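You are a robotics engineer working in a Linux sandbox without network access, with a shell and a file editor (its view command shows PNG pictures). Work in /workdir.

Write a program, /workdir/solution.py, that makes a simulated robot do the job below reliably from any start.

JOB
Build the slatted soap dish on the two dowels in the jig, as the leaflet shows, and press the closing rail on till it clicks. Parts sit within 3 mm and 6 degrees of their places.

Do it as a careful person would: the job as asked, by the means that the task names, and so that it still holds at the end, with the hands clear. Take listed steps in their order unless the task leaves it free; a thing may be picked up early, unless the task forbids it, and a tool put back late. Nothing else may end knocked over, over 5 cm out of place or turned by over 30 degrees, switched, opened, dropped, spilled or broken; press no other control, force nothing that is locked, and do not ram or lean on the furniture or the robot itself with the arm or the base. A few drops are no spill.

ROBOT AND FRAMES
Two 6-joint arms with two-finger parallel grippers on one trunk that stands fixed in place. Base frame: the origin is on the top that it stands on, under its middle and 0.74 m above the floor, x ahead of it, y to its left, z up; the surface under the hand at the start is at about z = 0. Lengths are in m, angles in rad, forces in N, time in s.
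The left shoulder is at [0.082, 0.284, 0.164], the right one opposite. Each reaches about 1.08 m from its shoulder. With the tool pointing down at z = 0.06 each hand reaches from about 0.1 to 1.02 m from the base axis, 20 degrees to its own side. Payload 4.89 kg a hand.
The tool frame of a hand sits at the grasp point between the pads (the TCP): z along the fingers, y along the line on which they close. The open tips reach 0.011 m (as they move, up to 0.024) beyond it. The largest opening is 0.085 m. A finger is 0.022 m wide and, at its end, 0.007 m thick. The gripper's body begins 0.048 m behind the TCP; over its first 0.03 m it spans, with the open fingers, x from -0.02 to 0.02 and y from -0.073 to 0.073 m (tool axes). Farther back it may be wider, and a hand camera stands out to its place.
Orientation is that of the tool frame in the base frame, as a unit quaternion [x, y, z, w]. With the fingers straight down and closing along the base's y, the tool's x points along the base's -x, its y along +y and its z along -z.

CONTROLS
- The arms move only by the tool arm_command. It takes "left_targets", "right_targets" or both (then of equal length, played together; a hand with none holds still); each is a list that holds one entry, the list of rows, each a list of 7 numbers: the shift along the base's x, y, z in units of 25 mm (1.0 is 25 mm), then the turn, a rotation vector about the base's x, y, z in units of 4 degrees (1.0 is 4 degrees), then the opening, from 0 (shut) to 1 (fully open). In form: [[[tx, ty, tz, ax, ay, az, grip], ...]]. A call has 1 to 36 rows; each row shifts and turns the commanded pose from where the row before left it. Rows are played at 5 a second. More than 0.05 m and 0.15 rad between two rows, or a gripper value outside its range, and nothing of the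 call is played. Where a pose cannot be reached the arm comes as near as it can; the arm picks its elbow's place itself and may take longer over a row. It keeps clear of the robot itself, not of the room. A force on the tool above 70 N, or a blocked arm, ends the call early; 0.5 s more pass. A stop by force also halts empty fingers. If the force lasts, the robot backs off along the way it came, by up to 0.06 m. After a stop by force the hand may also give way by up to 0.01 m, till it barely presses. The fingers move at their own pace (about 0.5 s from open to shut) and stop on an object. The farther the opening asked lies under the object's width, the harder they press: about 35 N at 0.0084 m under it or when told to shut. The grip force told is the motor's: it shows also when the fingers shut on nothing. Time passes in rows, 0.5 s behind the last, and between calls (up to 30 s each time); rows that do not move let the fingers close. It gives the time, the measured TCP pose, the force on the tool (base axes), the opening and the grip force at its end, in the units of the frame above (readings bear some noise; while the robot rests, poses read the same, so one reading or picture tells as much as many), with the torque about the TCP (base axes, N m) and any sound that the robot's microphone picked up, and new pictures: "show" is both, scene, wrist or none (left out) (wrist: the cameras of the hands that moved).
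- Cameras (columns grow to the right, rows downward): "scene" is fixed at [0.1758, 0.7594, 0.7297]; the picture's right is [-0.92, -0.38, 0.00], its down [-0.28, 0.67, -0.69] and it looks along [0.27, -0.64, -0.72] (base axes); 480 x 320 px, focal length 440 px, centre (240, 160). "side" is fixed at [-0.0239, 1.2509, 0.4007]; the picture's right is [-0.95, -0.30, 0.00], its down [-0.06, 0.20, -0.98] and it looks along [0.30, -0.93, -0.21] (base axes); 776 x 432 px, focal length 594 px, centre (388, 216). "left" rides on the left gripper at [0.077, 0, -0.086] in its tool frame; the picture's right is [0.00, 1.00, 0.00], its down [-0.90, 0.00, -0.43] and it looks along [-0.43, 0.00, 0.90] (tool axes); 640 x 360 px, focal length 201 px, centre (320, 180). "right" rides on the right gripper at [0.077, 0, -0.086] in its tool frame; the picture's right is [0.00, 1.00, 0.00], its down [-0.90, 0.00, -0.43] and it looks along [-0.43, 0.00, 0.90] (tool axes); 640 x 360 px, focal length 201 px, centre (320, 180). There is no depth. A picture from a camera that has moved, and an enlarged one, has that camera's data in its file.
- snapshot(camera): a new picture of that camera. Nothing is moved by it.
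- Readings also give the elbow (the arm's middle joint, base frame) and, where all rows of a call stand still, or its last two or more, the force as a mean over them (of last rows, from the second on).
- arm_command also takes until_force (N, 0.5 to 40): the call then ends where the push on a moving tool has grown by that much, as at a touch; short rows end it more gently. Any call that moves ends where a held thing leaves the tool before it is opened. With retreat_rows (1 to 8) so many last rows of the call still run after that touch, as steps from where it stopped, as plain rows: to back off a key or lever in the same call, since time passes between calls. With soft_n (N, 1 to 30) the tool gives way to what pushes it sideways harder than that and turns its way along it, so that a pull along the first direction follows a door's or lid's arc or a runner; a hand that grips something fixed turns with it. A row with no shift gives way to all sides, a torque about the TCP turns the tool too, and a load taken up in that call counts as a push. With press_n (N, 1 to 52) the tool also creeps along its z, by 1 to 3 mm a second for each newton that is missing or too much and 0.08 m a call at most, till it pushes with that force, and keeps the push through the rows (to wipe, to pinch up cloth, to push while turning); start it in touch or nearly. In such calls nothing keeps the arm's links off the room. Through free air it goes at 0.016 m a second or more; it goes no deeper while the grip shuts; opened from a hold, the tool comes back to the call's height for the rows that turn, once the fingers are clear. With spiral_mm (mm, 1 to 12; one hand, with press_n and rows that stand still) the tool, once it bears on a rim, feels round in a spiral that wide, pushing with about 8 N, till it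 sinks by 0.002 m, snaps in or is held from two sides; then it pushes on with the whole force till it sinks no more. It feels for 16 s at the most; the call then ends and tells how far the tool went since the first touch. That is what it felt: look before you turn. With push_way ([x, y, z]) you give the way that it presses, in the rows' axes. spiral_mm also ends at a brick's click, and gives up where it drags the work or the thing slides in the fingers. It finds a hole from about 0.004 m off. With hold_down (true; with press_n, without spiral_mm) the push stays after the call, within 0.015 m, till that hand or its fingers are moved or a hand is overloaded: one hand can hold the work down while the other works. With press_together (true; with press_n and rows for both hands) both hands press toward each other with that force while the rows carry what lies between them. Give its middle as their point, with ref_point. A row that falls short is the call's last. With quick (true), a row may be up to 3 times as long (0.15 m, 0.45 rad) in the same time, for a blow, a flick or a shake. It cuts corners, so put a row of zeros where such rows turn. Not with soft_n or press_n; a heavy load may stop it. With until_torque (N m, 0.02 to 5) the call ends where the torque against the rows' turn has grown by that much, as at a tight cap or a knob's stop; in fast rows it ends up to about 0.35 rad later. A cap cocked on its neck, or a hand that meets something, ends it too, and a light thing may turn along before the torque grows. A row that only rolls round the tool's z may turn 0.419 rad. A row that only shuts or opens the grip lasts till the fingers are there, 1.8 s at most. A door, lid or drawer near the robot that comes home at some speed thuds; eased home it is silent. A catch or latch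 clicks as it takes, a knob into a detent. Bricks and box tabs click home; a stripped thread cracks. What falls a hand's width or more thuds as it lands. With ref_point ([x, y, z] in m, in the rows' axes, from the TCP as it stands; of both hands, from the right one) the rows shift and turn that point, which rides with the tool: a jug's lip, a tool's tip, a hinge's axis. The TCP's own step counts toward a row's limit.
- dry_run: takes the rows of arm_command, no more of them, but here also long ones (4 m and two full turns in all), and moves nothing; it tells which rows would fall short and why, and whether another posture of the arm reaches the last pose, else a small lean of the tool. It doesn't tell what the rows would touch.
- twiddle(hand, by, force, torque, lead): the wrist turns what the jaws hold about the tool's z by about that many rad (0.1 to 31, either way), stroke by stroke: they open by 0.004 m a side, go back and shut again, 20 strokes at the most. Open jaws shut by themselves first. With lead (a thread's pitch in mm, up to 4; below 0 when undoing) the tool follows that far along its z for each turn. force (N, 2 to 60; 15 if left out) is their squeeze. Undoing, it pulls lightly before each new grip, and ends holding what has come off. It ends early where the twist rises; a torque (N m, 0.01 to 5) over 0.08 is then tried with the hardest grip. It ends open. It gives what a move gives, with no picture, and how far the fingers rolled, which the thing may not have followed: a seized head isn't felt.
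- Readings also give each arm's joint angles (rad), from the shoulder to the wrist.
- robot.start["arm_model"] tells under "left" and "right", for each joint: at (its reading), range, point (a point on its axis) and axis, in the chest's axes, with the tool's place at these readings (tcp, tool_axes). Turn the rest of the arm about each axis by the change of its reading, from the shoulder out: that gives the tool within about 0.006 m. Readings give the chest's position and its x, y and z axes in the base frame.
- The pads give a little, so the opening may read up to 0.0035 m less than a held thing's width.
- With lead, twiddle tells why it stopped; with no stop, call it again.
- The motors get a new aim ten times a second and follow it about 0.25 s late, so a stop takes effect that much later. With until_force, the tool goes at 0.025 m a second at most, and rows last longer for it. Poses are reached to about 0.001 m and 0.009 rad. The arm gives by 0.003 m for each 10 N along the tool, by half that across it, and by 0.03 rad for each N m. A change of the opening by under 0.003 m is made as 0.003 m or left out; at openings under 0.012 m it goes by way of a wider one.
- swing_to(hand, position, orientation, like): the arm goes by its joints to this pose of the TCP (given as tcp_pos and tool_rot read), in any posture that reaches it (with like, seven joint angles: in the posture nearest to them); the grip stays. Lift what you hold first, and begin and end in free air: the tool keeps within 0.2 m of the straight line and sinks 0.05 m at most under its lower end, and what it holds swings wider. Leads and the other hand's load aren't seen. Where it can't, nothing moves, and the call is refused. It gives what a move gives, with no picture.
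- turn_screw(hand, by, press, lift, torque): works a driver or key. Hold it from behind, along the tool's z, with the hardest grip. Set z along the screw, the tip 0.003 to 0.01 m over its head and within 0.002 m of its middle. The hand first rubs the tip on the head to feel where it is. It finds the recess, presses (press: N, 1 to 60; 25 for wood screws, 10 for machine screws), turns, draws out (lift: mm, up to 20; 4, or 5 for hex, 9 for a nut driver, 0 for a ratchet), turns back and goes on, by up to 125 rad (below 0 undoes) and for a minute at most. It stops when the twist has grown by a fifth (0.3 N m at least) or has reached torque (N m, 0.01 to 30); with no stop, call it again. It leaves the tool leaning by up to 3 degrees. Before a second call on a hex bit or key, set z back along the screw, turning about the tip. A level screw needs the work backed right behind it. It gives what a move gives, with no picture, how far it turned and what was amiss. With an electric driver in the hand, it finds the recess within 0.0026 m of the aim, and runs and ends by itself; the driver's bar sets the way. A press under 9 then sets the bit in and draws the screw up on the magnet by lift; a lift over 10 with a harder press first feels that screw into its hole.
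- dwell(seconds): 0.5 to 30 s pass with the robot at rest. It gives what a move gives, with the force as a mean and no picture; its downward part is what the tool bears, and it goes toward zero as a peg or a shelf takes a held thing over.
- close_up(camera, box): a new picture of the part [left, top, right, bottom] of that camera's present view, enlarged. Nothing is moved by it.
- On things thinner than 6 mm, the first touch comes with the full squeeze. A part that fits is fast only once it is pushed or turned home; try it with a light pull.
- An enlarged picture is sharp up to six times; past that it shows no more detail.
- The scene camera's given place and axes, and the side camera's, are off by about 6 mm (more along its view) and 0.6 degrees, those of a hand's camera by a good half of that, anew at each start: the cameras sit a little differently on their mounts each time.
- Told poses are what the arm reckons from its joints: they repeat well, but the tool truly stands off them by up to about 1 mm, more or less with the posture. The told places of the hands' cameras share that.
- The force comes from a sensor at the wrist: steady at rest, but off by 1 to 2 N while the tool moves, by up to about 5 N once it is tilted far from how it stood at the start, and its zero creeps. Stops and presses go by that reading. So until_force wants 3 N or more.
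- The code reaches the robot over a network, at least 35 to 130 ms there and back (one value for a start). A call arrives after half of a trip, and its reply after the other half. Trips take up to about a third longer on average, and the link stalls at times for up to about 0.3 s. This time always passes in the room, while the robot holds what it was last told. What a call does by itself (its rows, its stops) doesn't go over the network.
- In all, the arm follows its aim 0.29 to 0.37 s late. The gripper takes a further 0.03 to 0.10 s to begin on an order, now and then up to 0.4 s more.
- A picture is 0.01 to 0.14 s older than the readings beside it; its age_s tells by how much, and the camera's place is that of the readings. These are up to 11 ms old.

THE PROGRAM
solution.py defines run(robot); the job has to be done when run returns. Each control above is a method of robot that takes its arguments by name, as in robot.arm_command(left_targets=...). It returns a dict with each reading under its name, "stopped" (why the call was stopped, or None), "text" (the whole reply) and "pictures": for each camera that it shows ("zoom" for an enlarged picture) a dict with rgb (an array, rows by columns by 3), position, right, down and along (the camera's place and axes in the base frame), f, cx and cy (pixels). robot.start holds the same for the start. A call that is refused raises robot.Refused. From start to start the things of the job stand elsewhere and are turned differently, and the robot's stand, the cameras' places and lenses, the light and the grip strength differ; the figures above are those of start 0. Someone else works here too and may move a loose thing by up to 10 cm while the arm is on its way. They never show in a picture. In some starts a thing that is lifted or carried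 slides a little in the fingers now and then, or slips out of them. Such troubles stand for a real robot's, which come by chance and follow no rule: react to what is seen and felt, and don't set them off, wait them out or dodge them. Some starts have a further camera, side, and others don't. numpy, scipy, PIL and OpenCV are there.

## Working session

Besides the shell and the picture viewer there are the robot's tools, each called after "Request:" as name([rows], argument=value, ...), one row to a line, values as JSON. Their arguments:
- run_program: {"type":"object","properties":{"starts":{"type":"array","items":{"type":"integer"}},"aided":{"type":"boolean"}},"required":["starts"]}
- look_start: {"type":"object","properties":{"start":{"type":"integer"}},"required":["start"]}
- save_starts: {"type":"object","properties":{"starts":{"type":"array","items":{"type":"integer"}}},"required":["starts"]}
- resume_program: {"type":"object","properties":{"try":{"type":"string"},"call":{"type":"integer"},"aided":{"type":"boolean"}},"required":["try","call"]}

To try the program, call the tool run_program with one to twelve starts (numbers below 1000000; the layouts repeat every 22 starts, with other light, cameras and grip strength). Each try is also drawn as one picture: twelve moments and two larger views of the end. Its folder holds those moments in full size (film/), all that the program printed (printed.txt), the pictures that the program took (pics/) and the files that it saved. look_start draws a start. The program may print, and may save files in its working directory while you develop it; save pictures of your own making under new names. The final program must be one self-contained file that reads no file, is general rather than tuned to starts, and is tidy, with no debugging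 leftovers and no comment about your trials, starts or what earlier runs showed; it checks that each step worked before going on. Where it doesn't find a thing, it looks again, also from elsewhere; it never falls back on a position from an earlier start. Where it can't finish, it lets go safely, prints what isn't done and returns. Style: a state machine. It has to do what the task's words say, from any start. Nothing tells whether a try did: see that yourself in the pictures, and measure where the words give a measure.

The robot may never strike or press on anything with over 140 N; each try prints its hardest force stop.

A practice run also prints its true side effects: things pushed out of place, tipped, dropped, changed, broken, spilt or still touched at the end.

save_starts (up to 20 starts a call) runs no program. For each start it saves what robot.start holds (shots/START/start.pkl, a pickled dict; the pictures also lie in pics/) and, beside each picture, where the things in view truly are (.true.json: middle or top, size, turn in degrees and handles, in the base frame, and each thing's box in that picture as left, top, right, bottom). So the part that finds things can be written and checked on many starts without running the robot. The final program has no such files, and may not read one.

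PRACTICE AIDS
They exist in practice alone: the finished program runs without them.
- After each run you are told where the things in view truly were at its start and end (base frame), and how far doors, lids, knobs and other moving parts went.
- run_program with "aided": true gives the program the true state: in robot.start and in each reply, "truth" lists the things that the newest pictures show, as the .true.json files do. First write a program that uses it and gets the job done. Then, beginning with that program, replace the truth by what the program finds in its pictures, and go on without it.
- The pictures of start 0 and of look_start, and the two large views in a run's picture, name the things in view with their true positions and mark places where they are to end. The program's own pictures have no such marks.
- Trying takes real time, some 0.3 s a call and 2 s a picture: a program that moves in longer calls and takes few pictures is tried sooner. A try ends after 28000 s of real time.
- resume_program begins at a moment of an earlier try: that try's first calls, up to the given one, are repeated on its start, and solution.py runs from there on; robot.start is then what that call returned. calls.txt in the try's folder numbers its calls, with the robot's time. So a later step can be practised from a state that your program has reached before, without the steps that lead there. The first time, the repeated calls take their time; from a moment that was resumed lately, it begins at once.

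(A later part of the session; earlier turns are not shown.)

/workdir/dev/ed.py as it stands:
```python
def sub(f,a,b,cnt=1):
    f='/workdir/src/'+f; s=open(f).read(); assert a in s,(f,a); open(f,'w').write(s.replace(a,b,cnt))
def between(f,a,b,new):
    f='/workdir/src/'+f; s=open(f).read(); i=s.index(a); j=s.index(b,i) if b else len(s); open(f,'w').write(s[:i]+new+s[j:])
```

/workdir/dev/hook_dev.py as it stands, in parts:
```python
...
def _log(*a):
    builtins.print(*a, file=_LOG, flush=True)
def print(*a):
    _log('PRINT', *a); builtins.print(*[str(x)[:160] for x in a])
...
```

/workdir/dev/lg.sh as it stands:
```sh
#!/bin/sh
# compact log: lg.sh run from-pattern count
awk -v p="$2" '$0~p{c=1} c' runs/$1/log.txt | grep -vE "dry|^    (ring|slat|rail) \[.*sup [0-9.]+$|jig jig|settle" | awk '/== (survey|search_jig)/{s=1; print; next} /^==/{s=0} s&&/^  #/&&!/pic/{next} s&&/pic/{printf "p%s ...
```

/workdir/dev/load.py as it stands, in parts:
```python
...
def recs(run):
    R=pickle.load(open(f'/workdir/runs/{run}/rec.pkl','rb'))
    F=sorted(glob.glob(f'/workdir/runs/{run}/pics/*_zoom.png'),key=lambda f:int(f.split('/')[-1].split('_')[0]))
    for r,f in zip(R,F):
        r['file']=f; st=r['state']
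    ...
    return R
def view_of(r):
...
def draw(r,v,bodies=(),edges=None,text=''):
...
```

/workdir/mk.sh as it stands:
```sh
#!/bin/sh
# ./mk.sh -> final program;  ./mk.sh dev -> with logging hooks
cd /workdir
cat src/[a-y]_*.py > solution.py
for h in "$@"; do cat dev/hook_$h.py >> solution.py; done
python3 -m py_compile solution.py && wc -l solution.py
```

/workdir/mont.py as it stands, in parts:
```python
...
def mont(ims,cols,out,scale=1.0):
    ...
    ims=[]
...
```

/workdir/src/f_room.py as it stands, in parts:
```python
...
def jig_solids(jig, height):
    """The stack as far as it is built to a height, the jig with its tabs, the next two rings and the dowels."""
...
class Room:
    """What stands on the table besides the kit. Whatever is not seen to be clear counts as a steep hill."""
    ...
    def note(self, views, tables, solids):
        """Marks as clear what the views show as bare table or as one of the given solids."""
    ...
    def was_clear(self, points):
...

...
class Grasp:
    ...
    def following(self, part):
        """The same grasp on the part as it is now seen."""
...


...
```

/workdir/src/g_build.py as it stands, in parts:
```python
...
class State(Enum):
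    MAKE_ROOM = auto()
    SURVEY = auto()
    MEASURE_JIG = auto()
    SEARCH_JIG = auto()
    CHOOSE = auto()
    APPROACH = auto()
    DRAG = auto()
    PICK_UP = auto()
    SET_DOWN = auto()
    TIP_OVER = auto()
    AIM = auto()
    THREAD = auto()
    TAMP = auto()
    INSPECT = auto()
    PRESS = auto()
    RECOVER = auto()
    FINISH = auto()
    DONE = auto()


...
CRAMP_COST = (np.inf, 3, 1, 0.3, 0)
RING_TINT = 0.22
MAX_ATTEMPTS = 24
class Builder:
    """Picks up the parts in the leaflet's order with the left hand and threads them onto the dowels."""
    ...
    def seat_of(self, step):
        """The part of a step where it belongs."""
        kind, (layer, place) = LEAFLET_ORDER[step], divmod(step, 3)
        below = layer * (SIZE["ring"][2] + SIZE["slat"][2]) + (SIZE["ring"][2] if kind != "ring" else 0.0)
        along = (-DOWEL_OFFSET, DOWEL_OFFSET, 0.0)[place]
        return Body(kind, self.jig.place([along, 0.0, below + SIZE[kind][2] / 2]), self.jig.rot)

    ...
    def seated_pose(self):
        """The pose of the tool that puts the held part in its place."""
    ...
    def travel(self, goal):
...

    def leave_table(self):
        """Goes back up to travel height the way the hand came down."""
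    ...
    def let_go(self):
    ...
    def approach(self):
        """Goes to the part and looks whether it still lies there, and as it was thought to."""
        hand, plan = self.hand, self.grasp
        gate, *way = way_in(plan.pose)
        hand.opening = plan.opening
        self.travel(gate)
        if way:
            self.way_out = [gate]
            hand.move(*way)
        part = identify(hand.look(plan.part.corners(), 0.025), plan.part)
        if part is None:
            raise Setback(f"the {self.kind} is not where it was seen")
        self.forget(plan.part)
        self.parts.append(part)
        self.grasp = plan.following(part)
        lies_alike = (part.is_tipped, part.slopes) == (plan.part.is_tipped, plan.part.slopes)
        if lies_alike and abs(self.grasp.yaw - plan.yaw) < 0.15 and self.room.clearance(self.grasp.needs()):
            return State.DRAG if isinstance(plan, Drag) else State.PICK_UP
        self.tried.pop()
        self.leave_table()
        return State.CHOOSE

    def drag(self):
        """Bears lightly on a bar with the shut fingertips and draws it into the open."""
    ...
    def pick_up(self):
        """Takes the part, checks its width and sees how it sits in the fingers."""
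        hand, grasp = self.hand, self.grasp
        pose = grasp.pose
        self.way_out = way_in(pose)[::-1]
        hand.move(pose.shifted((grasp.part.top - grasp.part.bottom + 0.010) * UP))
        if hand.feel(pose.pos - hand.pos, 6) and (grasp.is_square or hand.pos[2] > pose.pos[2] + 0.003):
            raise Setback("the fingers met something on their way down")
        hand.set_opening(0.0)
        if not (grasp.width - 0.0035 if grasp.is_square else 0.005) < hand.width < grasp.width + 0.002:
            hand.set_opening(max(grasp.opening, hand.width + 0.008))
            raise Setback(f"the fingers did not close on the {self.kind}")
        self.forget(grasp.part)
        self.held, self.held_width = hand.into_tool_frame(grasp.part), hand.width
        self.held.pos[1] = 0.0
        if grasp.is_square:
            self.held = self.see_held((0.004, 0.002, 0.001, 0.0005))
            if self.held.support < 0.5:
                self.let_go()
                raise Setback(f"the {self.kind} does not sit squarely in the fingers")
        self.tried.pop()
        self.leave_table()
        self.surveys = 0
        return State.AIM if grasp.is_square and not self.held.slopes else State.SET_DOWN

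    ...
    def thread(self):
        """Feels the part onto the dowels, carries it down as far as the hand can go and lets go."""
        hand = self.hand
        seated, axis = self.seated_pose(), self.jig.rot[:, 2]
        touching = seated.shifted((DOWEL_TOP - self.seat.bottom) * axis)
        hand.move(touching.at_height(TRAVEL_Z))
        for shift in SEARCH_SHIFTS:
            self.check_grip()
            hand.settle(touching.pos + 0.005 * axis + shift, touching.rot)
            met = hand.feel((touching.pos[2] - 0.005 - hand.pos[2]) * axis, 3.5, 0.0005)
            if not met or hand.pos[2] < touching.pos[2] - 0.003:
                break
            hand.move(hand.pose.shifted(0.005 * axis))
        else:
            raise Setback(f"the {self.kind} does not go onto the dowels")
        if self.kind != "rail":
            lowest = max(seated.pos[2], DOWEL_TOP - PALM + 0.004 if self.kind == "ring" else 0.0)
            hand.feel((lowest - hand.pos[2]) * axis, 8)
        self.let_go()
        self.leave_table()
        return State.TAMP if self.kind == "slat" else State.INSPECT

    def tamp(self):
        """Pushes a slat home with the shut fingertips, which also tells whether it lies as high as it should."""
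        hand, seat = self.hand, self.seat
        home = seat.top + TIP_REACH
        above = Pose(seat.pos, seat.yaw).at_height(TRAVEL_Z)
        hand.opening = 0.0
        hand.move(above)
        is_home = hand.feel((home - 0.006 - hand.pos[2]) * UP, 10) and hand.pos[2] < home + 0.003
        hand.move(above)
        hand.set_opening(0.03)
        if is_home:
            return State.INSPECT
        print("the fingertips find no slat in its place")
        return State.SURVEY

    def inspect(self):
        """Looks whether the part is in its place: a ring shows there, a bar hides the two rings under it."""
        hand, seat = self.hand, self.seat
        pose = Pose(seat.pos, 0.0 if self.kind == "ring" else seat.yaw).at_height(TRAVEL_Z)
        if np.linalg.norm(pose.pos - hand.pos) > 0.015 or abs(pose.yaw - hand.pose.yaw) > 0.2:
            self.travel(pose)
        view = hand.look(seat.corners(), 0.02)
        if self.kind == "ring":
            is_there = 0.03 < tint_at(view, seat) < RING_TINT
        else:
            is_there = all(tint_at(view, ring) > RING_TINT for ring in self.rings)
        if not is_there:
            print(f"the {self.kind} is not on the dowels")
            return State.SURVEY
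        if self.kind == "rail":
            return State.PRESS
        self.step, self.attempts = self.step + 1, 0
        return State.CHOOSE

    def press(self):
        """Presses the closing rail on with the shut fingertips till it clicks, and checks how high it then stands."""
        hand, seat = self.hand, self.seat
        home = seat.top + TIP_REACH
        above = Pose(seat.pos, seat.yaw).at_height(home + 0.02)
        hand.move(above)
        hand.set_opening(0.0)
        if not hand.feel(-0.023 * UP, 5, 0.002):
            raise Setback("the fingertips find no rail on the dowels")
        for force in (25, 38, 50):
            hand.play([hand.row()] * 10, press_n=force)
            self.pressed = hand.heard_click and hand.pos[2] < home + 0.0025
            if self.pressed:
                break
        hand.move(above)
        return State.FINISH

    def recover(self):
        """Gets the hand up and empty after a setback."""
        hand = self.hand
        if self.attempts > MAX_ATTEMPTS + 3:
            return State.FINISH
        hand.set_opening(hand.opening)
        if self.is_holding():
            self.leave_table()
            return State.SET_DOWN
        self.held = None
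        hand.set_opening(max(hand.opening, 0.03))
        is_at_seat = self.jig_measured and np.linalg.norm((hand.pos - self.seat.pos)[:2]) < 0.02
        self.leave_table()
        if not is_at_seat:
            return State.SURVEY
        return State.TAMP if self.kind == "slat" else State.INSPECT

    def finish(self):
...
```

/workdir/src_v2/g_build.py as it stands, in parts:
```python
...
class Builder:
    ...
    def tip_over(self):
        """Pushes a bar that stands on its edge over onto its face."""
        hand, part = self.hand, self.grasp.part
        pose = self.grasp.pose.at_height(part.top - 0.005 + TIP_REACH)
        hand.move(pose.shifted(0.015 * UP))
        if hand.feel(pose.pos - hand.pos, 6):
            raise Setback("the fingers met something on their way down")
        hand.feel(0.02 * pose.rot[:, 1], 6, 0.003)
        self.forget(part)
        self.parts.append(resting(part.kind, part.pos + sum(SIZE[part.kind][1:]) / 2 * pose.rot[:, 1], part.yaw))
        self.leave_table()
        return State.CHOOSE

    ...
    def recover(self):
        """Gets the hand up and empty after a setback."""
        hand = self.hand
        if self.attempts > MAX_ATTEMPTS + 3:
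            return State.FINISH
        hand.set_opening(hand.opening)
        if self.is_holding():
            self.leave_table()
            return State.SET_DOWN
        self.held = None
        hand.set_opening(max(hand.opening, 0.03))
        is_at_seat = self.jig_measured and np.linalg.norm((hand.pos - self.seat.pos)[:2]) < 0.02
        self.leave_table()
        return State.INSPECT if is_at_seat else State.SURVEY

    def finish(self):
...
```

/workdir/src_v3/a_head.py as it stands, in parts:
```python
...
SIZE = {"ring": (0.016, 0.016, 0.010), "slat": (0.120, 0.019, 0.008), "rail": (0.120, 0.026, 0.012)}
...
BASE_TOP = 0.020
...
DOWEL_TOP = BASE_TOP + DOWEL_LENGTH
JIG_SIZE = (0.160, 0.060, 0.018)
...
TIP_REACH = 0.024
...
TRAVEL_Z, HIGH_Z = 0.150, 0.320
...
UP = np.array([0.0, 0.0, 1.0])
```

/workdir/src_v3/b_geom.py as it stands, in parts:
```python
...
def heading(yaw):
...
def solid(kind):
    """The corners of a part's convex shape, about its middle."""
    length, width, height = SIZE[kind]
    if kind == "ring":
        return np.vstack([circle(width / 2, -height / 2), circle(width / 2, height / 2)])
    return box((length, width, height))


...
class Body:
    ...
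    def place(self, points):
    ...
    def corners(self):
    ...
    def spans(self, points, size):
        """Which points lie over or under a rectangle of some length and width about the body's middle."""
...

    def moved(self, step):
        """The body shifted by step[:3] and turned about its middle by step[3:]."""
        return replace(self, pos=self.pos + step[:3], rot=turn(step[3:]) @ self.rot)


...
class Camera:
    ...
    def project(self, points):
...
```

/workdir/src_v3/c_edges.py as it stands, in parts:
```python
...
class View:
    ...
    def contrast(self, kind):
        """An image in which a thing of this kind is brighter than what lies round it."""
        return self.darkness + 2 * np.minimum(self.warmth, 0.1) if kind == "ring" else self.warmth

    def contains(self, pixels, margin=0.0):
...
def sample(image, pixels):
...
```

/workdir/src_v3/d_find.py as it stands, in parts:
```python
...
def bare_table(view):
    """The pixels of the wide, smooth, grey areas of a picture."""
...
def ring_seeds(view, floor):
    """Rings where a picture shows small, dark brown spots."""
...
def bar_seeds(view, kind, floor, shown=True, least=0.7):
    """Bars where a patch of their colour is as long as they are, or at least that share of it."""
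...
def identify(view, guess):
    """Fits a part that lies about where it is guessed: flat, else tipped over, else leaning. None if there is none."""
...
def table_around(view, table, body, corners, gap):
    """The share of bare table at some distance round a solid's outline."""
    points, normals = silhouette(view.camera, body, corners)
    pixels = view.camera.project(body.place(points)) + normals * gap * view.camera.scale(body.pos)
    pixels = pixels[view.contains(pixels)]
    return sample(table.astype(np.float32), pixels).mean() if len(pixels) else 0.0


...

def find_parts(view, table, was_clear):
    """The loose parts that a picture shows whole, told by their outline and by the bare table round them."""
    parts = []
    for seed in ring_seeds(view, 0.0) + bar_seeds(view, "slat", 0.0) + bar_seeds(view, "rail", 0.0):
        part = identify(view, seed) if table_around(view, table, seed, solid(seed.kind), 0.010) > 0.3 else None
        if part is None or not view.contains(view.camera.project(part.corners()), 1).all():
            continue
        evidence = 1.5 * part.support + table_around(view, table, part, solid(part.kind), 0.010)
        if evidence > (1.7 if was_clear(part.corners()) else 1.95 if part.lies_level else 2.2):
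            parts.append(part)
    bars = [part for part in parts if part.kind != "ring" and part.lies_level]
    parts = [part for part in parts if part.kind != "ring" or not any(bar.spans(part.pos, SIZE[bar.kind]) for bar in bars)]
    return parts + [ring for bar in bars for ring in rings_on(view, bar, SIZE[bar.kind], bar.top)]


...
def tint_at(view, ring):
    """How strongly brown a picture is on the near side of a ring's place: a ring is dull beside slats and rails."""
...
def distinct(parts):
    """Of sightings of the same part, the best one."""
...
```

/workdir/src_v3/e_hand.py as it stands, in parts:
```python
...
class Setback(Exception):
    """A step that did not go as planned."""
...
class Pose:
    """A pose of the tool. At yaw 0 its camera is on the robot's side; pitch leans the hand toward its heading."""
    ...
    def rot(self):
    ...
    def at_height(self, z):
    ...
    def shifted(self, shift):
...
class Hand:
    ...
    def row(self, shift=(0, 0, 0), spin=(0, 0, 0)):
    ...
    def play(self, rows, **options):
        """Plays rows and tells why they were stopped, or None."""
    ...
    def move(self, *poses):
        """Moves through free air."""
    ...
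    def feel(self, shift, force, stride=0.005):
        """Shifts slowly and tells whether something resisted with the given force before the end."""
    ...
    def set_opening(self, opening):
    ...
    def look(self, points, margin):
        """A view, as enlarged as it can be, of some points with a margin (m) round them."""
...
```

```bash
cd /workdir && python3 - <<'E'
exec(open('/workdir/dev/ed.py').read())
sub('g_build.py','RING_TINT = 0.22','RING_TINT = 0.25')
sub('g_build.py','''    TAMP = auto()
    INSPECT = auto()
''','''    INSPECT = auto()
    TAMP = auto()
    NEXT_PART = auto()
''')
sub('g_build.py','''        return State.TAMP if self.kind == "slat" else State.INSPECT

    def tamp''','''        return State.INSPECT

    def tamp''')
between('g_build.py','    def tamp(self):','    def recover(self):','''    def inspect(self):
        """Looks whether the part is on the dowels: a ring shows in its place, a bar hides the two rings under it."""
        hand, seat = self.hand, self.seat
        pose = Pose(seat.pos, 0.0 if self.kind == "ring" else seat.yaw).at_height(TRAVEL_Z)
        if np.linalg.norm(pose.pos - hand.pos) > 0.015 or abs(pose.yaw - hand.pose.yaw) > 0.2:
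            self.travel(pose)
        view = hand.look(seat.corners(), 0.02)
        if self.kind == "ring" and 0.03 < tint_at(view, seat) < RING_TINT:
            return State.NEXT_PART
        if self.kind != "ring" and all(tint_at(view, ring) > RING_TINT for ring in self.rings):
            return State.TAMP
        print(f"the {self.kind} is not on the dowels")
        return State.SURVEY

    def tamp(self):
        """Pushes a bar down with the shut fingertips and feels how high it lies; if too high, it is taken off again."""
        hand, seat = self.hand, self.seat
        home = seat.top + TIP_REACH
        above = Pose(seat.pos, seat.yaw).at_height(max(home + 0.02, TRAVEL_Z))
        hand.move(above)
        hand.set_opening(0.0)
        hand.feel((home - 0.010 - hand.pos[2]) * UP, 8, 0.003)
        gap = hand.pos[2] - home
        if abs(gap) < 0.004 and self.kind == "rail":
            return State.PRESS
        hand.move(above)
        hand.set_opening(0.03)
        if abs(gap) < 0.004:
            return State.NEXT_PART
        if gap < 0:
            print(f"the fingertips find no {self.kind} in its place")
            return State.SURVEY
        print(f"the {self.kind} does not go down to its place")
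        self.parts = distinct(self.parts + [replace(seat, pos=seat.pos + gap * UP, support=1.0)])
        return State.CHOOSE

    def next_part(self):
        self.step += 1
        self.attempts = 0
        return State.CHOOSE

    def press(self):
        """Presses the closing rail on, harder each time, till it has clicked and lies at its proper height."""
        hand = self.hand
        for force in (25, 38, 50):
            hand.play([hand.row()] * 10, press_n=force)
            self.pressed = hand.heard_click and hand.pos[2] < self.seat.top + TIP_REACH + 0.0025
            if self.pressed:
                break
        return State.FINISH

''')
sub('g_build.py','''        if not is_at_seat:
            return State.SURVEY
        return State.TAMP if self.kind == "slat" else State.INSPECT
''','''        return State.INSPECT if is_at_seat else State.SURVEY
''')
E
cat > dev/hook_perch.py <<'E'

# dev only: lets bars go on top of the dowels, a little off
_rng = np.random.default_rng(5)
_thread = Builder.thread
def _thread2(self):
    if not hasattr(self, 'perched'): self.perched = set()
    if self.kind != 'ring' and self.step not in self.perched:
        self.perched.add(self.step)
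        hand = self.hand
        seated = self.seated_pose()
        touching = seated.shifted((DOWEL_TOP - self.seat.bottom) * UP + 0.005 * _rng.choice([-1, 1]) * heading(self.seat.yaw + _rng.normal() * 0.2))
        hand.move(touching.at_height(TRAVEL_Z))
        hand.feel((touching.pos[2] + 0.002 - hand.pos[2]) * UP, 3.5, 0.002)
        self.let_go(); _log('CHAOS perch')
        raise Setback('staged perch')
    return _thread(self)
Builder.thread = _thread2
E
./mk.sh dev perch
```

```text
1511 solution.py
```

Request:
run_program(starts=[127,0])

```text
start 127: the program ran to its end; ended at 740 s after 526 calls; force stops 0; side effects: none; picture: runs/022_start127/film.png
truly, at the start (base frame, m): spacer ring middle [0.254, 0.173, 0.005], turned -81.0 degrees; spacer ring middle [0.272, -0.067, 0.005], turned 154.0 degrees; dish slat middle [0.213, 0.29, 0.004], turned -178.0 degrees; spacer ring middle [0.258, 0.209, 0.005], turned -150.0 degrees; spacer ring middle [0.257, -0.027, 0.005], turned 172.0 degrees; dish slat middle [0.21, 0.396, 0.004], turned 114.0 degrees; spacer ring middle [0.393, 0.21, 0.005], turned 156.0 degrees; spacer ring middle [0.491, 0.078, 0.005], turned 107.0 degrees; dish slat middle [0.348, 0.42, 0.004], turned -74.0 degrees; spacer ring middle [0.454, 0.077, 0.005], turned -127.0 degrees; spacer ring middle [0.479, 0.032, 0.005], turned -76.0 degrees; dish slat middle [0.462, 0.359, 0.004], turned -120.0 degrees; spacer ring middle [0.467, -0.131, 0.005], turned 112.0 degrees; spacer ring middle [0.349, 0.277, 0.005], turned 88.0 degrees; closing rail middle [0.406, 0.098, 0.006], turned 86.0 degrees; display soap middle [0.638, 0.445, 0.037], turned -81.0 degrees
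truly, at the end (base frame, m): spacer ring middle [0.254, 0.173, 0.005], turned -81.0 degrees; spacer ring middle [0.329, 0.159, 0.043], turned -112.0 degrees; dish slat middle [0.405, 0.107, 0.016], turned 55.0 degrees; spacer ring middle [0.258, 0.209, 0.005], turned -150.0 degrees; spacer ring middle [0.328, 0.08, 0.025], turned -131.0 degrees; dish slat middle [0.329, 0.119, 0.052], turned 90.0 degrees; spacer ring middle [0.328, 0.159, 0.025], turned 161.0 degrees; spacer ring middle [0.491, 0.078, 0.005], turned 107.0 degrees; dish slat middle [0.329, 0.119, 0.034], turned -90.0 degrees; spacer ring middle [0.329, 0.08, 0.061], turned -126.0 degrees; spacer ring middle [0.479, 0.032, 0.005], turned -76.0 degrees; dish slat middle [0.384, 0.105, 0.004], turned 90.0 degrees; spacer ring middle [0.329, 0.16, 0.061], turned -157.0 degrees; spacer ring middle [0.329, 0.08, 0.043], turned 84.0 degrees; closing rail middle [0.408, 0.098, 0.006], turned 88.0 degrees; dowelled rail middle [0.328, 0.12, 0.059], turned -90.0 degrees
pick_up, part 2: the fingers did not close on the ring
the slat has slid in the fingers
thread, part 3: staged perch
the slat is not on the dowels
thread, part 3: the slat does not go onto the dowels
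thread, part 6: staged perch
the slat is not on the dowels
approach, part 6: the slat is not where it was seen
the slat has slid in the fingers
the slat has slid in the fingers
no slat can be found or reached
not done: slat, ring, ring, slat, ring, ring, rail not fixed on the dowels

start 0: the program ran to its end; ended at 894 s after 611 calls; force stops 0; side effects: none; picture: runs/022_start0/film.png
truly, at the start (base frame, m): spacer ring middle [0.26, 0.006, 0.005], turned -118.0 degrees; spacer ring middle [0.345, -0.055, 0.005], turned 82.0 degrees; dish slat middle [0.204, 0.193, 0.004], turned -124.0 degrees; spacer ring middle [0.449, 0.156, 0.005], turned 40.0 degrees; spacer ring middle [0.394, 0.112, 0.005], turned -3.0 degrees; spacer ring middle [0.408, 0.193, 0.005], turned 75.0 degrees; spacer ring middle [0.218, 0.057, 0.005], turned 61.0 degrees; dish slat middle [0.302, 0.321, 0.004], turned -80.0 degrees; spacer ring middle [0.288, -0.058, 0.005], turned -123.0 degrees; spacer ring middle [0.155, 0.043, 0.005], turned 119.0 degrees; dish slat middle [0.435, 0.295, 0.004], turned 121.0 degrees; spacer ring middle [0.183, -0.127, 0.005], turned -33.0 degrees; spacer ring middle [0.389, -0.172, 0.005], turned -5.0 degrees; closing rail middle [0.457, 0.005, 0.006], turned -63.0 degrees; leaflet middle [0.614, 0.141, 0.133], turned -89.0 degrees; letter a block middle [0.366, -0.226, 0.02], turned -90.0 degrees
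truly, at the end (base frame, m): spacer ring middle [0.328, 0.159, 0.025], turned -103.0 degrees; spacer ring middle [0.328, 0.159, 0.061], turned 171.0 degrees; dish slat middle [0.328, 0.12, 0.052], turned 90.0 degrees; spacer ring middle [0.329, 0.08, 0.061], turned 69.0 degrees; spacer ring middle [0.329, 0.079, 0.025], turned 176.0 degrees; dish slat middle [0.328, 0.12, 0.069], turned 90.0 degrees; spacer ring middle [0.329, 0.08, 0.043], turned 91.0 degrees; spacer ring middle [0.329, 0.16, 0.043], turned 176.0 degrees; dish slat middle [0.328, 0.12, 0.087], turned 90.0 degrees; spacer ring middle [0.329, 0.16, 0.078], turned -32.0 degrees; dish slat middle [0.329, 0.12, 0.034], turned 90.0 degrees; spacer ring middle [0.329, 0.08, 0.096], turned 99.0 degrees; closing rail middle [0.328, 0.12, 0.109], turned -90.0 degrees; dowelled rail middle [0.328, 0.12, 0.059], turned -90.0 degrees; leaflet middle [0.614, 0.141, 0.133], turned -89.0 degrees; letter holder middle [0.338, -0.705, 0.008], turned -90.0 degrees
thread, part 3: staged perch
the slat is not on the dowels
thread, part 6: staged perch
the slat does not go down to its place
pick_up, part 6: the fingers met something on their way down
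thread, part 9: staged perch
the slat does not go down to its place
thread, part 12: staged perch
the slat does not go down to its place
thread, part 15: staged perch
the rail does not go down to its place
the soap dish is built
```

```bash
cd /workdir && dev/lg.sh 022_start127 "== inspect step 7" 40 | cut -c1-150; grep -n -A3 "does not go onto" runs/022_start127/log.txt | cut -c1-100; python3 - <<'E'
exec(open('dev/load.py').read())
R=recs('022_start127'); print(len(R))
idx=[i for i,r in enumerate(R) if r['state']['step']==8]
print([(i,R[i]['state']['name']) for i in idx][:9])
ims=[draw(R[i],view_of(R[i]),[],text=str(i)) for i in idx[:8]]
mont(ims,3,'/tmp/m.png',.7)
E
```

```text
== inspect step 7 att 1
 #460 pic 105
 TINT 0.139
== next_part step 7 att 1
== choose step 8 att 0
 Grasp ring [454.61 76.49 5. ] yaw -2.6 tilt 0.0 sup 1.00 yaw 0 pitch 0.00 off 0.000
== survey step 8 att 0
p106 p107 p108 p109 p110 p111 == search_jig step 8 att 0
p112 p113 ring [253.44 173.67 5. ] yaw -1.6 tilt 0.0 sup 1.00 bottom 0.0
 ring [257.98 209.35 5. ] yaw -1.3 tilt 0.0 sup 1.00 bottom 0.0
== choose step 8 att 0
 Grasp ring [454.61 76.49 5. ] yaw -2.6 tilt 0.0 sup 1.00 yaw 0 pitch 0.00 off 0.000
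== survey step 8 att 0
p114 p115 p116 p117 p118 p119 == search_jig step 8 att 0
p120 p121 ring [253.78 173.17 5. ] yaw 11.5 tilt 0.0 sup 1.00 bottom 0.0
 ring [257.47 209.2 5. ] yaw 0.4 tilt 0.0 sup 1.00 bottom 0.0
== choose step 8 att 0
 Grasp ring [454.61 76.49 5. ] yaw -2.6 tilt 0.0 sup 1.00 yaw 0 pitch 0.00 off 0.000
== survey step 8 att 0
p122 p123 p124 p125 p126 p127 == search_jig step 8 att 0
p128 p129 ring [254.82 173.93 5. ] yaw -2.3 tilt 0.0 sup 1.00 bottom 0.0
 ring [258.69 209.88 5. ] yaw 2.0 tilt 0.0 sup 1.00 bottom 0.0
== choose step 8 att 0
 Grasp ring [454.61 76.49 5. ] yaw -2.6 tilt 0.0 sup 1.00 yaw 0 pitch 0.00 off 0.000
== survey step 8 att 0
p130 p131 p132 p133 p134 p135 == search_jig step 8 att 0
p136 p137 ring [252.97 174.02 5. ] yaw -0.8 tilt 0.0 sup 1.00 bottom 0.0
 ring [256.69 209.99 5. ] yaw -1.1 tilt 0.0 sup 1.00 bottom 0.0
== choose step 8 att 0
 Grasp ring [454.61 76.49 5. ] yaw -2.6 tilt 0.0 sup 1.00 yaw 0 pitch 0.00 off 0.000
== survey step 8 att 0
p138 p139 p140 p141 p142 p143 == search_jig step 8 att 0
p144 p145 ring [256.08 173.17 5. ] yaw 1.0 tilt 0.0 sup 1.00 bottom 0.0
 ring [259.87 208.95 5. ] yaw 0.4 tilt 0.0 sup 1.00 bottom 0.0
== choose step 8 att 0
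 Grasp ring [454.61 76.49 5. ] yaw -2.6 tilt 0.0 sup 1.00 yaw 0 pitch 0.00 off 0.000
== survey step 8 att 0
PRINT no slat can be found or reached
== finish step 8 att 0
PRINT not done: slat, ring, ring, slat, ring, ring, rail not fixed on the dowels
331:PRINT thread, part 3: the slat does not go onto the dowels
332-== recover step 2 att 5
333-  #191 t278.9 l n=2  [328.9 119.7 150.9] F [0.1, 0.5, -0.4] w 0.0188  
334-== set_down step 2 att 5
146
[(106, 'survey'), (107, 'survey'), (108, 'survey'), (109, 'survey'), (110, 'survey'), (111, 'survey'), (112, 'search_jig'), (113, 'search_jig'), (114, 'survey')]
```

View /tmp/m.png

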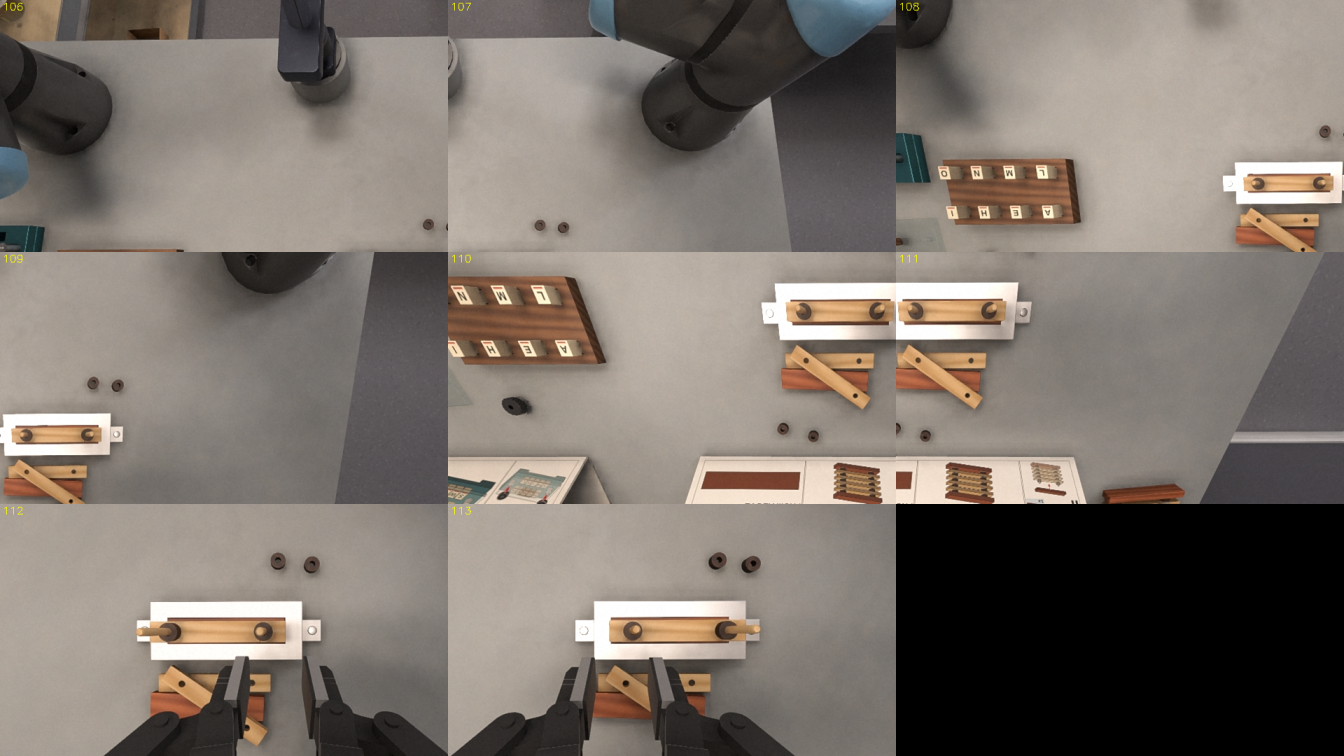

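```bash
cd /workdir && grep -nE "^== |PRINT|CHAOS|^    (slat|rail|Grasp|Drag)" runs/022_start127/log.txt | awk -F: '$1>215 && $1<720' | grep -vE "== (choose|next|aim|approach|pick_up)|Grasp ring" | cut -c1-110 | sed -E 's/  +/ /g' | head -90
```

```text
216:CHAOS perch
217:PRINT thread, part 3: staged perch
218:== recover step 2 att 3
222:== inspect step 2 att 3
225:PRINT the slat is not on the dowels
226:== survey step 2 att 3
240: slat [213.04 290.01 4. ] yaw 2.3 tilt 0.0 sup 1.00
241: rail [408.45 98.51 6. ] yaw 86.4 tilt 0.0 sup 1.00
247: slat [208.59 398.08 4. ] yaw 114.5 tilt 0.0 sup 0.92
248: slat [347.98 421.93 4. ] yaw 106.2 tilt 0.0 sup 0.91
249:== search_jig step 2 att 3
256: rail [408.45 98.51 6. ] yaw 86.4 tilt 0.0 sup 1.00 bottom 0.0
259: Grasp slat [347.98 421.93 4. ] yaw 106.2 tilt 0.0 sup 0.91 yaw -74 pitch 0.00 off 0.000
263: Grasp slat [349.26 419.35 4. ] yaw 106.1 tilt 0.0 sup 0.93 yaw -74 pitch 0.00 off 0.000
275:== thread step 2 att 4
331:PRINT thread, part 3: the slat does not go onto the dowels
332:== recover step 2 att 5
334:== set_down step 2 att 5
341: Grasp slat [229.81 69.77 4. ] yaw 90.2 tilt 0.0 sup 1.00 yaw -90 pitch 0.00 off 0.000
345: Grasp slat [229.96 68.74 4. ] yaw 90.3 tilt 0.0 sup 0.93 yaw -90 pitch 0.00 off 0.000
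357:== thread step 2 att 6
365:== inspect step 2 att 6
369:== tamp step 2 att 6
393:== thread step 3 att 1
401:== inspect step 3 att 1
422:== thread step 4 att 1
430:== inspect step 4 att 1
437: Grasp slat [213.04 290.01 4. ] yaw 2.3 tilt 0.0 sup 1.00 yaw 2 pitch 0.30 off 0.040
442: Grasp slat [213.52 288.91 4. ] yaw 2.4 tilt 0.0 sup 0.99 yaw 2 pitch 0.30 off 0.040
448:== set_down step 5 att 1
455: Grasp slat [349.93 269.73 4. ] yaw 2.8 tilt 0.0 sup 1.00 yaw 3 pitch 0.00 off 0.000
459: Grasp slat [349.95 270.38 4. ] yaw 2.9 tilt 0.0 sup 0.93 yaw 3 pitch 0.00 off 0.000
474:CHAOS perch
475:PRINT thread, part 6: staged perch
476:== recover step 5 att 3
480:== inspect step 5 att 3
484:PRINT the slat is not on the dowels
485:== survey step 5 att 3
502: rail [408.36 97.5 6. ] yaw 86.4 tilt 0.0 sup 0.93
503: slat [210.4 393.62 4. ] yaw 114.5 tilt 0.0 sup 0.91
504: slat [386.48 105.37 4. ] yaw 86.5 tilt 0.0 sup 0.81
505:== search_jig step 5 att 3
513: rail [408.36 97.5 6. ] yaw 86.4 tilt 0.0 sup 0.93 bottom 0.0
514: slat [386.48 105.37 4. ] yaw 86.5 tilt 0.0 sup 0.81 bottom 0.0
515: slat [331.73 45.06 79.14] yaw 93.8 tilt 44.9 sup 0.61 bottom 33.7
517: Grasp slat [331.73 45.06 79.14] yaw 93.8 tilt 44.9 sup 0.61 yaw -86 pitch 0.00 off 0.055
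521: Grasp slat [331.73 45.06 79.14] yaw 93.8 tilt 44.9 sup 0.61 yaw -86 pitch 0.00 off 0.055
522:PRINT approach, part 6: the slat is not where it was seen
523:== recover step 5 att 5
526:== survey step 5 att 5
543: rail [407.65 97.62 6. ] yaw 86.2 tilt 0.0 sup 1.00
544: slat [208.3 397.53 4. ] yaw 114.5 tilt 0.0 sup 0.92
545:== search_jig step 5 att 5
553: rail [407.65 97.62 6. ] yaw 86.2 tilt 0.0 sup 1.00 bottom 0.0
554: slat [386.63 106.75 4. ] yaw 86.3 tilt 0.0 sup 0.62 bottom 0.0
556: Grasp slat [208.3 397.53 4. ] yaw 114.5 tilt 0.0 sup 0.92 yaw -65 pitch 0.50 off 0.040
561: Grasp slat [209.96 395.15 4. ] yaw 114.5 tilt 0.0 sup 0.99 yaw -65 pitch 0.50 off 0.040
567:== set_down step 5 att 6
574: Grasp slat [369.4 330.17 4. ] yaw 114.8 tilt 0.0 sup 1.00 yaw -65 pitch 0.00 off 0.000
578: Grasp slat [370.2 329.91 4. ] yaw 114.6 tilt 0.0 sup 0.93 yaw -65 pitch 0.00 off 0.000
590:PRINT the slat has slid in the fingers
591:== set_down step 5 att 7
598: Grasp slat [390.27 249.98 4. ] yaw 90.2 tilt 0.0 sup 1.00 yaw -90 pitch 0.00 off 0.000
602: Grasp slat [390.33 247.22 4. ] yaw 90.4 tilt 0.0 sup 0.96 yaw -90 pitch 0.00 off 0.000
614:PRINT the slat has slid in the fingers
615:== set_down step 5 att 8
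622: Grasp slat [389.9 250.2 4. ] yaw 90.4 tilt 0.0 sup 1.00 yaw -90 pitch 0.00 off 0.000
626: Grasp slat [389.98 247.71 4. ] yaw 90.6 tilt 0.0 sup 0.94 yaw -89 pitch 0.00 off 0.000
638:== thread step 5 att 9
694:== inspect step 5 att 9
698:== tamp step 5 att 9
```

```bash
cd /workdir && python3 - <<'E'
exec(open('/workdir/dev/ed.py').read())
sub('g_build.py','''    INSPECT = auto()
    TAMP = auto()
''','''    TAMP = auto()
    INSPECT = auto()
''')
sub('g_build.py','''        self.leave_table()
        return State.INSPECT

''','''        self.leave_table()
        return State.INSPECT if self.kind == "ring" else State.TAMP

''')
between('g_build.py','    def inspect(self):','    def recover(self):','''    def tamp(self):
        """Pushes a bar down with the shut fingertips and feels how high it lies; if too high, it is taken off again."""
        hand, seat = self.hand, self.seat
        home = seat.top + TIP_REACH
        above = Pose(seat.pos, seat.yaw).at_height(max(home + 0.02, TRAVEL_Z))
        hand.move(above)
        hand.set_opening(0.0)
        hand.feel((home - 0.010 - hand.pos[2]) * UP, 8, 0.003)
        gap = hand.pos[2] - home
        if abs(gap) < 0.004 and self.kind == "rail":
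            return State.PRESS
        hand.move(above)
        hand.set_opening(0.03)
        if abs(gap) < 0.004:
            return State.INSPECT
        if gap < 0:
            print(f"the fingertips find no {self.kind} in its place")
            return State.SURVEY
        print(f"the {self.kind} does not go down to its place")
        self.parts = distinct(self.parts + [replace(seat, pos=seat.pos + gap * UP, support=1.0)])
        return State.CHOOSE

    def inspect(self):
        """Looks whether the part is on the dowels: a ring shows in its place, a slat hides the two rings under it."""
        hand, seat = self.hand, self.seat
        pose = Pose(seat.pos, 0.0 if self.kind == "ring" else seat.yaw).at_height(TRAVEL_Z)
        if np.linalg.norm(pose.pos - hand.pos) > 0.015 or abs(pose.yaw - hand.pose.yaw) > 0.2:
            self.travel(pose)
        view = hand.look(seat.corners(), 0.02)
        if self.kind == "ring":
            is_there = 0.03 < tint_at(view, seat) < RING_TINT
        else:
            is_there = all(tint_at(view, ring) > RING_TINT for ring in self.rings)
        if not is_there:
            print(f"the {self.kind} is not on the dowels")
            return State.SURVEY
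        self.step, self.attempts = self.step + 1, 0
        return State.CHOOSE

    def press(self):
        """Presses the closing rail on, harder each time, till it has clicked and lies at its proper height."""
        hand = self.hand
        for force in (25, 38, 50):
            hand.play([hand.row()] * 10, press_n=force)
            self.pressed = hand.heard_click and hand.pos[2] < self.seat.top + TIP_REACH + 0.0025
            if self.pressed:
                return State.FINISH
        print("the rail does not click home")
        hand.move(hand.pose.at_height(TRAVEL_Z + 0.02))
        return State.SURVEY

''')
sub('g_build.py','    NEXT_PART = auto()\n','')
sub('g_build.py','''        return State.INSPECT if is_at_seat else State.SURVEY
''','''        if not is_at_seat:
            return State.SURVEY
        return State.INSPECT if self.kind == "ring" else State.TAMP
''')
sub('g_build.py','''            raise Setback(f"the {self.kind} is not where it was seen")
''','''            print(f"the {self.kind} is not where it was seen")
            self.leave_table()
            return State.SURVEY
''')
E
cp -r src src_v3b
cat > dev/t_rep.py <<'E'
# replay of all surveys of some runs; usage: t_rep.py SRC OUT runs...
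import sys,pickle,glob,time
src,out=sys.argv[1:3]
exec(open('dev/load.py').read().replace('/workdir/src/','/workdir/%s/'%src))
RES={}
for run in sys.argv[3:]:
    R=recs(run); room=Room(); i=0
    while i<len(R):
        st=R[i]['state']
        if st['name']=='survey' and st['jig'] is not None and st['mount'].any() and i+6<=len(R) and all(r['state']['name']=='survey' for r in R[i:i+6]):
            V=[view_of(r) for r in R[i:i+6]]; T=[bare_table(v) for v in V]; jig=st['jig']
            fx=jig_solids(jig,BASE_TOP+st['step']//3*0.018)
            if 'stack' in find_parts.__code__.co_varnames: P=[p for v,t in zip(V,T) for p in find_parts(v,t,room.was_clear,fx[0])]
            else: P=[p for v,t in zip(V,T) for p in find_parts(v,t,room.was_clear)]
            P=[p for p in distinct(P) if not jig.spans(p.pos,JIG_SIZE)]
            room.note(V,T,fx+[p.corners() for p in P])
            RES[run,i]=(st['step'],[dict(p.__dict__) for p in P]); i+=6
        else: i+=1
    pickle.dump(RES,open(out,'wb'))
E
(OMP_NUM_THREADS=1 OPENBLAS_NUM_THREADS=1 python3 dev/t_rep.py src_v3b /tmp/old_a.pkl 022_start127 019_start12 019_start8 018_start12 018_start8 016_start12 016_start8 > /tmp/old_a.txt 2>&1 &)
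(OMP_NUM_THREADS=1 OPENBLAS_NUM_THREADS=1 python3 dev/t_rep.py src_v3b /tmp/old_b.pkl 019_start3 019_start7 018_start3 018_start7 016_start3 016_start7 > /tmp/old_b.txt 2>&1 &)
python3 - <<'E'
exec(open('/workdir/dev/ed.py').read())
sub('c_edges.py','''        return self.darkness + 2 * np.minimum(self.warmth, 0.1) if kind == "ring" else self.warmth
''','''        if kind == "ring":
            return self.darkness + 2 * np.minimum(self.warmth, 0.1)
        return self.warmth * np.clip((self.yellowness - 0.25) / 0.17, 0, 1) if kind == "slat" else self.warmth
''')
E
python3 - <<'E'
exec(open('dev/load.py').read())
def bb(p): return None if p is None else '%s %s yaw %.0f slope %.0f %s bottom %.1f sup %.2f'%(p.kind,np.round(p.pos*1e3),np.degrees(p.yaw),np.degrees(np.arcsin(p.rot[2,0])),'TIPPED' if p.is_tipped else '',p.bottom*1e3,p.support)
R=recs('022_start127'); ims=[]
for i in (110,111,118,126):
    v=view_of(R[i]); tb=bare_table(v); F=[]
    for kind in ('slat','rail'):
        for s in bar_seeds(v,kind,0.0):
            p=identify(v,s); print(i,bb(s),'->',bb(p),'%.2f'%table_around(v,tb,s,solid(kind),.01)); F+=[p or s]
    ims.append(draw(R[i],v,F,text=str(i)))
mont(ims,2,'/tmp/m.png',1.0)
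E
```

```text
110 slat [406. 103.   4.] yaw 57 slope 0  bottom 0.0 sup 1.00 -> slat [408. 105.   4.] yaw 56 slope 0  bottom 0.0 sup 0.85 0.24
110 slat [385. 126.   4.] yaw 90 slope 0  bottom 0.0 sup 1.00 -> slat [383. 134.  35.] yaw 91 slope 0  bottom 29.7 sup 0.59 0.08
110 slat [328. 119.   4.] yaw 90 slope 0  bottom 0.0 sup 1.00 -> slat [330. 118.  48.] yaw 90 slope 4  bottom 36.5 sup 0.95 0.00
110 slat [573. 134.   4.] yaw 66 slope 0  bottom 0.0 sup 1.00 -> None 0.00
110 slat [585. 162.   4.] yaw 66 slope 0  bottom 0.0 sup 1.00 -> None 0.00
111 slat [406. 103.   4.] yaw 57 slope 0  bottom 0.0 sup 1.00 -> slat [407. 105.   4.] yaw 56 slope 0  bottom 0.0 sup 0.83 0.20
111 slat [385. 128.   4.] yaw 90 slope 0  bottom 0.0 sup 1.00 -> None 0.16
111 slat [328. 119.   4.] yaw 90 slope 0  bottom 0.0 sup 1.00 -> slat [330. 118.  47.] yaw 90 slope 2  bottom 37.1 sup 0.90 0.00
111 slat [573. 135.   4.] yaw 66 slope 0  bottom 0.0 sup 1.00 -> None 0.00
111 slat [585. 162.   4.] yaw 66 slope 0  bottom 0.0 sup 1.00 -> None 0.00
111 rail [597. 449.   6.] yaw 93 slope 0  bottom 0.0 sup 1.00 -> rail [600. 444.   6.] yaw 96 slope 0  bottom 0.0 sup 0.84 0.90
118 rail [ 304. -330.    6.] yaw 84 slope 0  bottom 0.0 sup 1.00 -> None 0.53
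118 rail [ 379. -337.    6.] yaw 96 slope 0  bottom 0.0 sup 1.00 -> rail [ 376. -335.   20.] yaw 91 slope 12  bottom 0.0 sup 0.60 0.50
126 slat [326. 100.   4.] yaw 90 slope 0  bottom 0.0 sup 1.00 -> slat [331. 106.  43.] yaw 88 slope 14  bottom 23.9 sup 0.80 0.00
126 slat [407.  98.   4.] yaw 57 slope 0  bottom 0.0 sup 1.00 -> slat [408. 100.   4.] yaw 56 slope 0  bottom 0.0 sup 0.83 0.39
126 slat [387. 127.   4.] yaw 90 slope 0  bottom 0.0 sup 1.00 -> slat [386. 120.  30.] yaw 91 slope 26  bottom -0.0 sup 0.67 0.56
```

View /tmp/m.png

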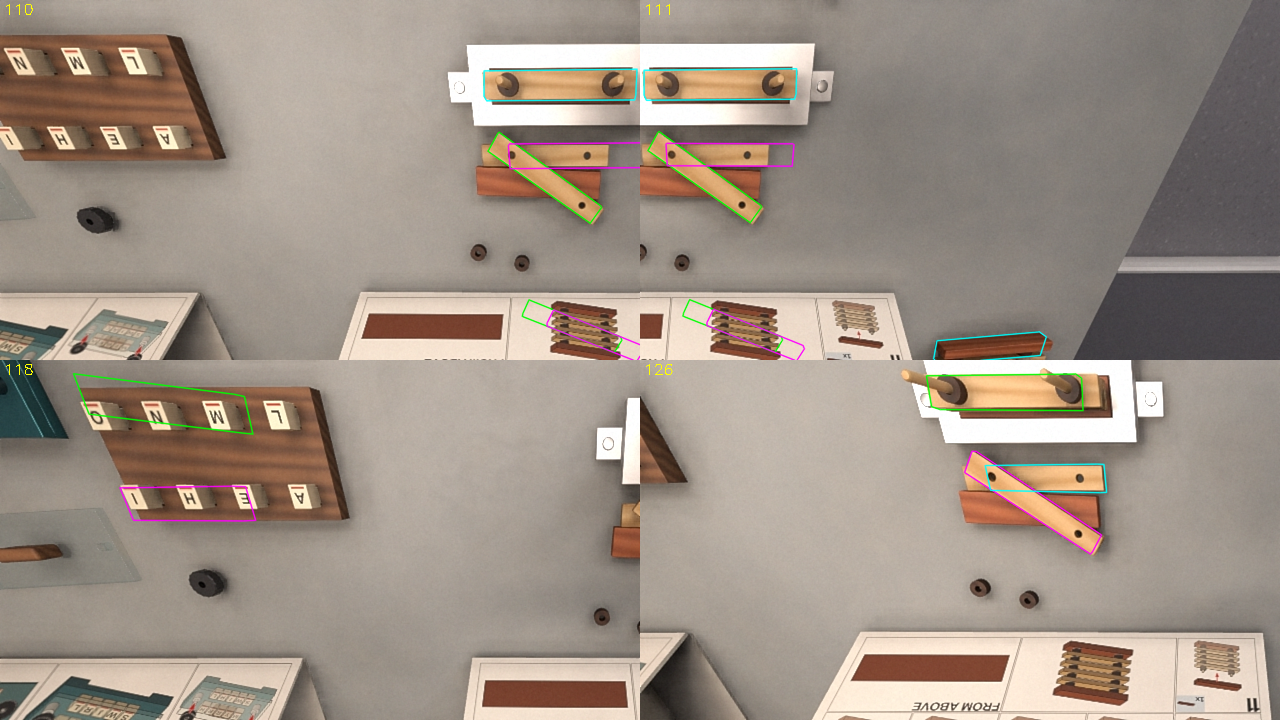

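```bash
cd /workdir && python3 - <<'E'
exec(open('/workdir/dev/ed.py').read())
sub('d_find.py','''    """The share of bare table at some distance round a solid's outline."""''','''    """The share of the points at some distance round a solid's outline that are seen to be bare table."""''')
sub('d_find.py','''    pixels = pixels[view.contains(pixels)]
    return sample(table.astype(np.float32), pixels).mean() if len(pixels) else 0.0
''','''    return np.mean(sample(table.astype(np.float32), pixels) * view.contains(pixels))
''')
between('d_find.py','def find_parts(','    bars = [part for part in parts if part.kind != "ring" and part.lies_level]','''def evidence_needed(part, was_clear):
    """Less is asked of a part that lies level, and of one in a place where nothing else can be."""
    if not was_clear:
        return 1.95 if part.lies_level else 2.2
    return 1.35 if part.lies_level and part.kind != "ring" else 1.7


def find_parts(view, table, was_clear):
    """The loose parts that a picture shows whole, told by their outline and by the bare table round them."""
    parts = []
    for seed in ring_seeds(view, 0.0) + bar_seeds(view, "slat", 0.0) + bar_seeds(view, "rail", 0.0):
        part = identify(view, seed) if table_around(view, table, seed, solid(seed.kind), 0.010) > 0.15 else None
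        if part is None or not view.contains(view.camera.project(part.corners()), 1).all():
            continue
        evidence = 1.5 * part.support + table_around(view, table, part, solid(part.kind), 0.010)
        if evidence > evidence_needed(part, was_clear(part.corners())):
            parts.append(part)
''')
sub('g_build.py','''        if hand.feel(pose.pos - hand.pos, 6) and (grasp.is_square or hand.pos[2] > pose.pos[2] + 0.003):
            raise Setback("the fingers met something on their way down")
''','''        if hand.feel(pose.pos - hand.pos, 6):
            grasp = self.grasp = grasp.following(grasp.part.raised(hand.pos[2] - pose.pos[2] + 0.002))
''')
sub('g_build.py','''"""Takes the part, checks its width and sees how it sits in the fingers."""''','''"""Takes the part as low down as the fingers get, checks its width and sees how it sits between them."""''')
sub('g_build.py','[replace(seat, pos=seat.pos + gap * UP, support=1.0)]','[seat.raised(gap)]')
sub('b_geom.py','''    def moved(self, step):''','''    def raised(self, height):
        return replace(self, pos=self.pos + height * UP)

    def moved(self, step):''')
sub('g_build.py','''self.jig.place([along, 0.0, below + SIZE[kind][2] / 2]), self.jig.rot)''','''self.jig.place([along, 0.0, below + SIZE[kind][2] / 2]), self.jig.rot, 1.0)''')
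E
grep -n "table_around" src/*.py; sleep 420; cat /tmp/old_?.txt; ls -la /tmp/old_?.pkl; pgrep -f t_rep
```

```text
src/d_find.py:135:def table_around(view, table, body, corners, gap):
src/d_find.py:159:        part = identify(view, seed) if table_around(view, table, seed, solid(seed.kind), 0.010) > 0.15 else None
src/d_find.py:162:        evidence = 1.5 * part.support + table_around(view, table, part, solid(part.kind), 0.010)
src/d_find.py:189:        if is_whole and table_around(view, table, jig, base_solid(), 0.008) < 0.35:
-rw-r--r-- 1 agent agent 86487 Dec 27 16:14 /tmp/old_a.pkl
-rw-r--r-- 1 agent agent 72573 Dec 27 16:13 /tmp/old_b.pkl
6015
6017
```

```bash
cd /workdir && while pgrep -f t_rep.py >/dev/null; do sleep 5; done; cp -r src src_v3c; export OMP_NUM_THREADS=1 OPENBLAS_NUM_THREADS=1
python3 dev/t_rep.py src_v3c /tmp/new_a.pkl 022_start127 019_start12 019_start8 018_start12 018_start8 016_start12 016_start8 $(cd runs; ls -d 020*) > /tmp/new_a.txt 2>&1 &
python3 dev/t_rep.py src_v3c /tmp/new_b.pkl 019_start3 019_start7 018_start3 018_start7 016_start3 016_start7 $(cd runs; ls -d 021* 017*) > /tmp/new_b.txt 2>&1 &
wait; cat /tmp/new_?.txt
```

```text
Still running in the background as job /tmp/bash_jobs.1000/be17118e3453 (pid 6173).
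```

```bash
cd /workdir; ps aux | grep t_rep | grep -v grep | cut -c1-160; cat /tmp/new_?.txt; ls -la /tmp/new_?.pkl /tmp/old_?.pkl; ls -d src_v3*
```

```text
-rw-r--r-- 1 agent agent 163873 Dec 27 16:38 /tmp/new_a.pkl
-rw-r--r-- 1 agent agent 205314 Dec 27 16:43 /tmp/new_b.pkl
-rw-r--r-- 1 agent agent 142287 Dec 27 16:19 /tmp/old_a.pkl
-rw-r--r-- 1 agent agent 159609 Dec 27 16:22 /tmp/old_b.pkl
src_v3
src_v3b
src_v3c
```

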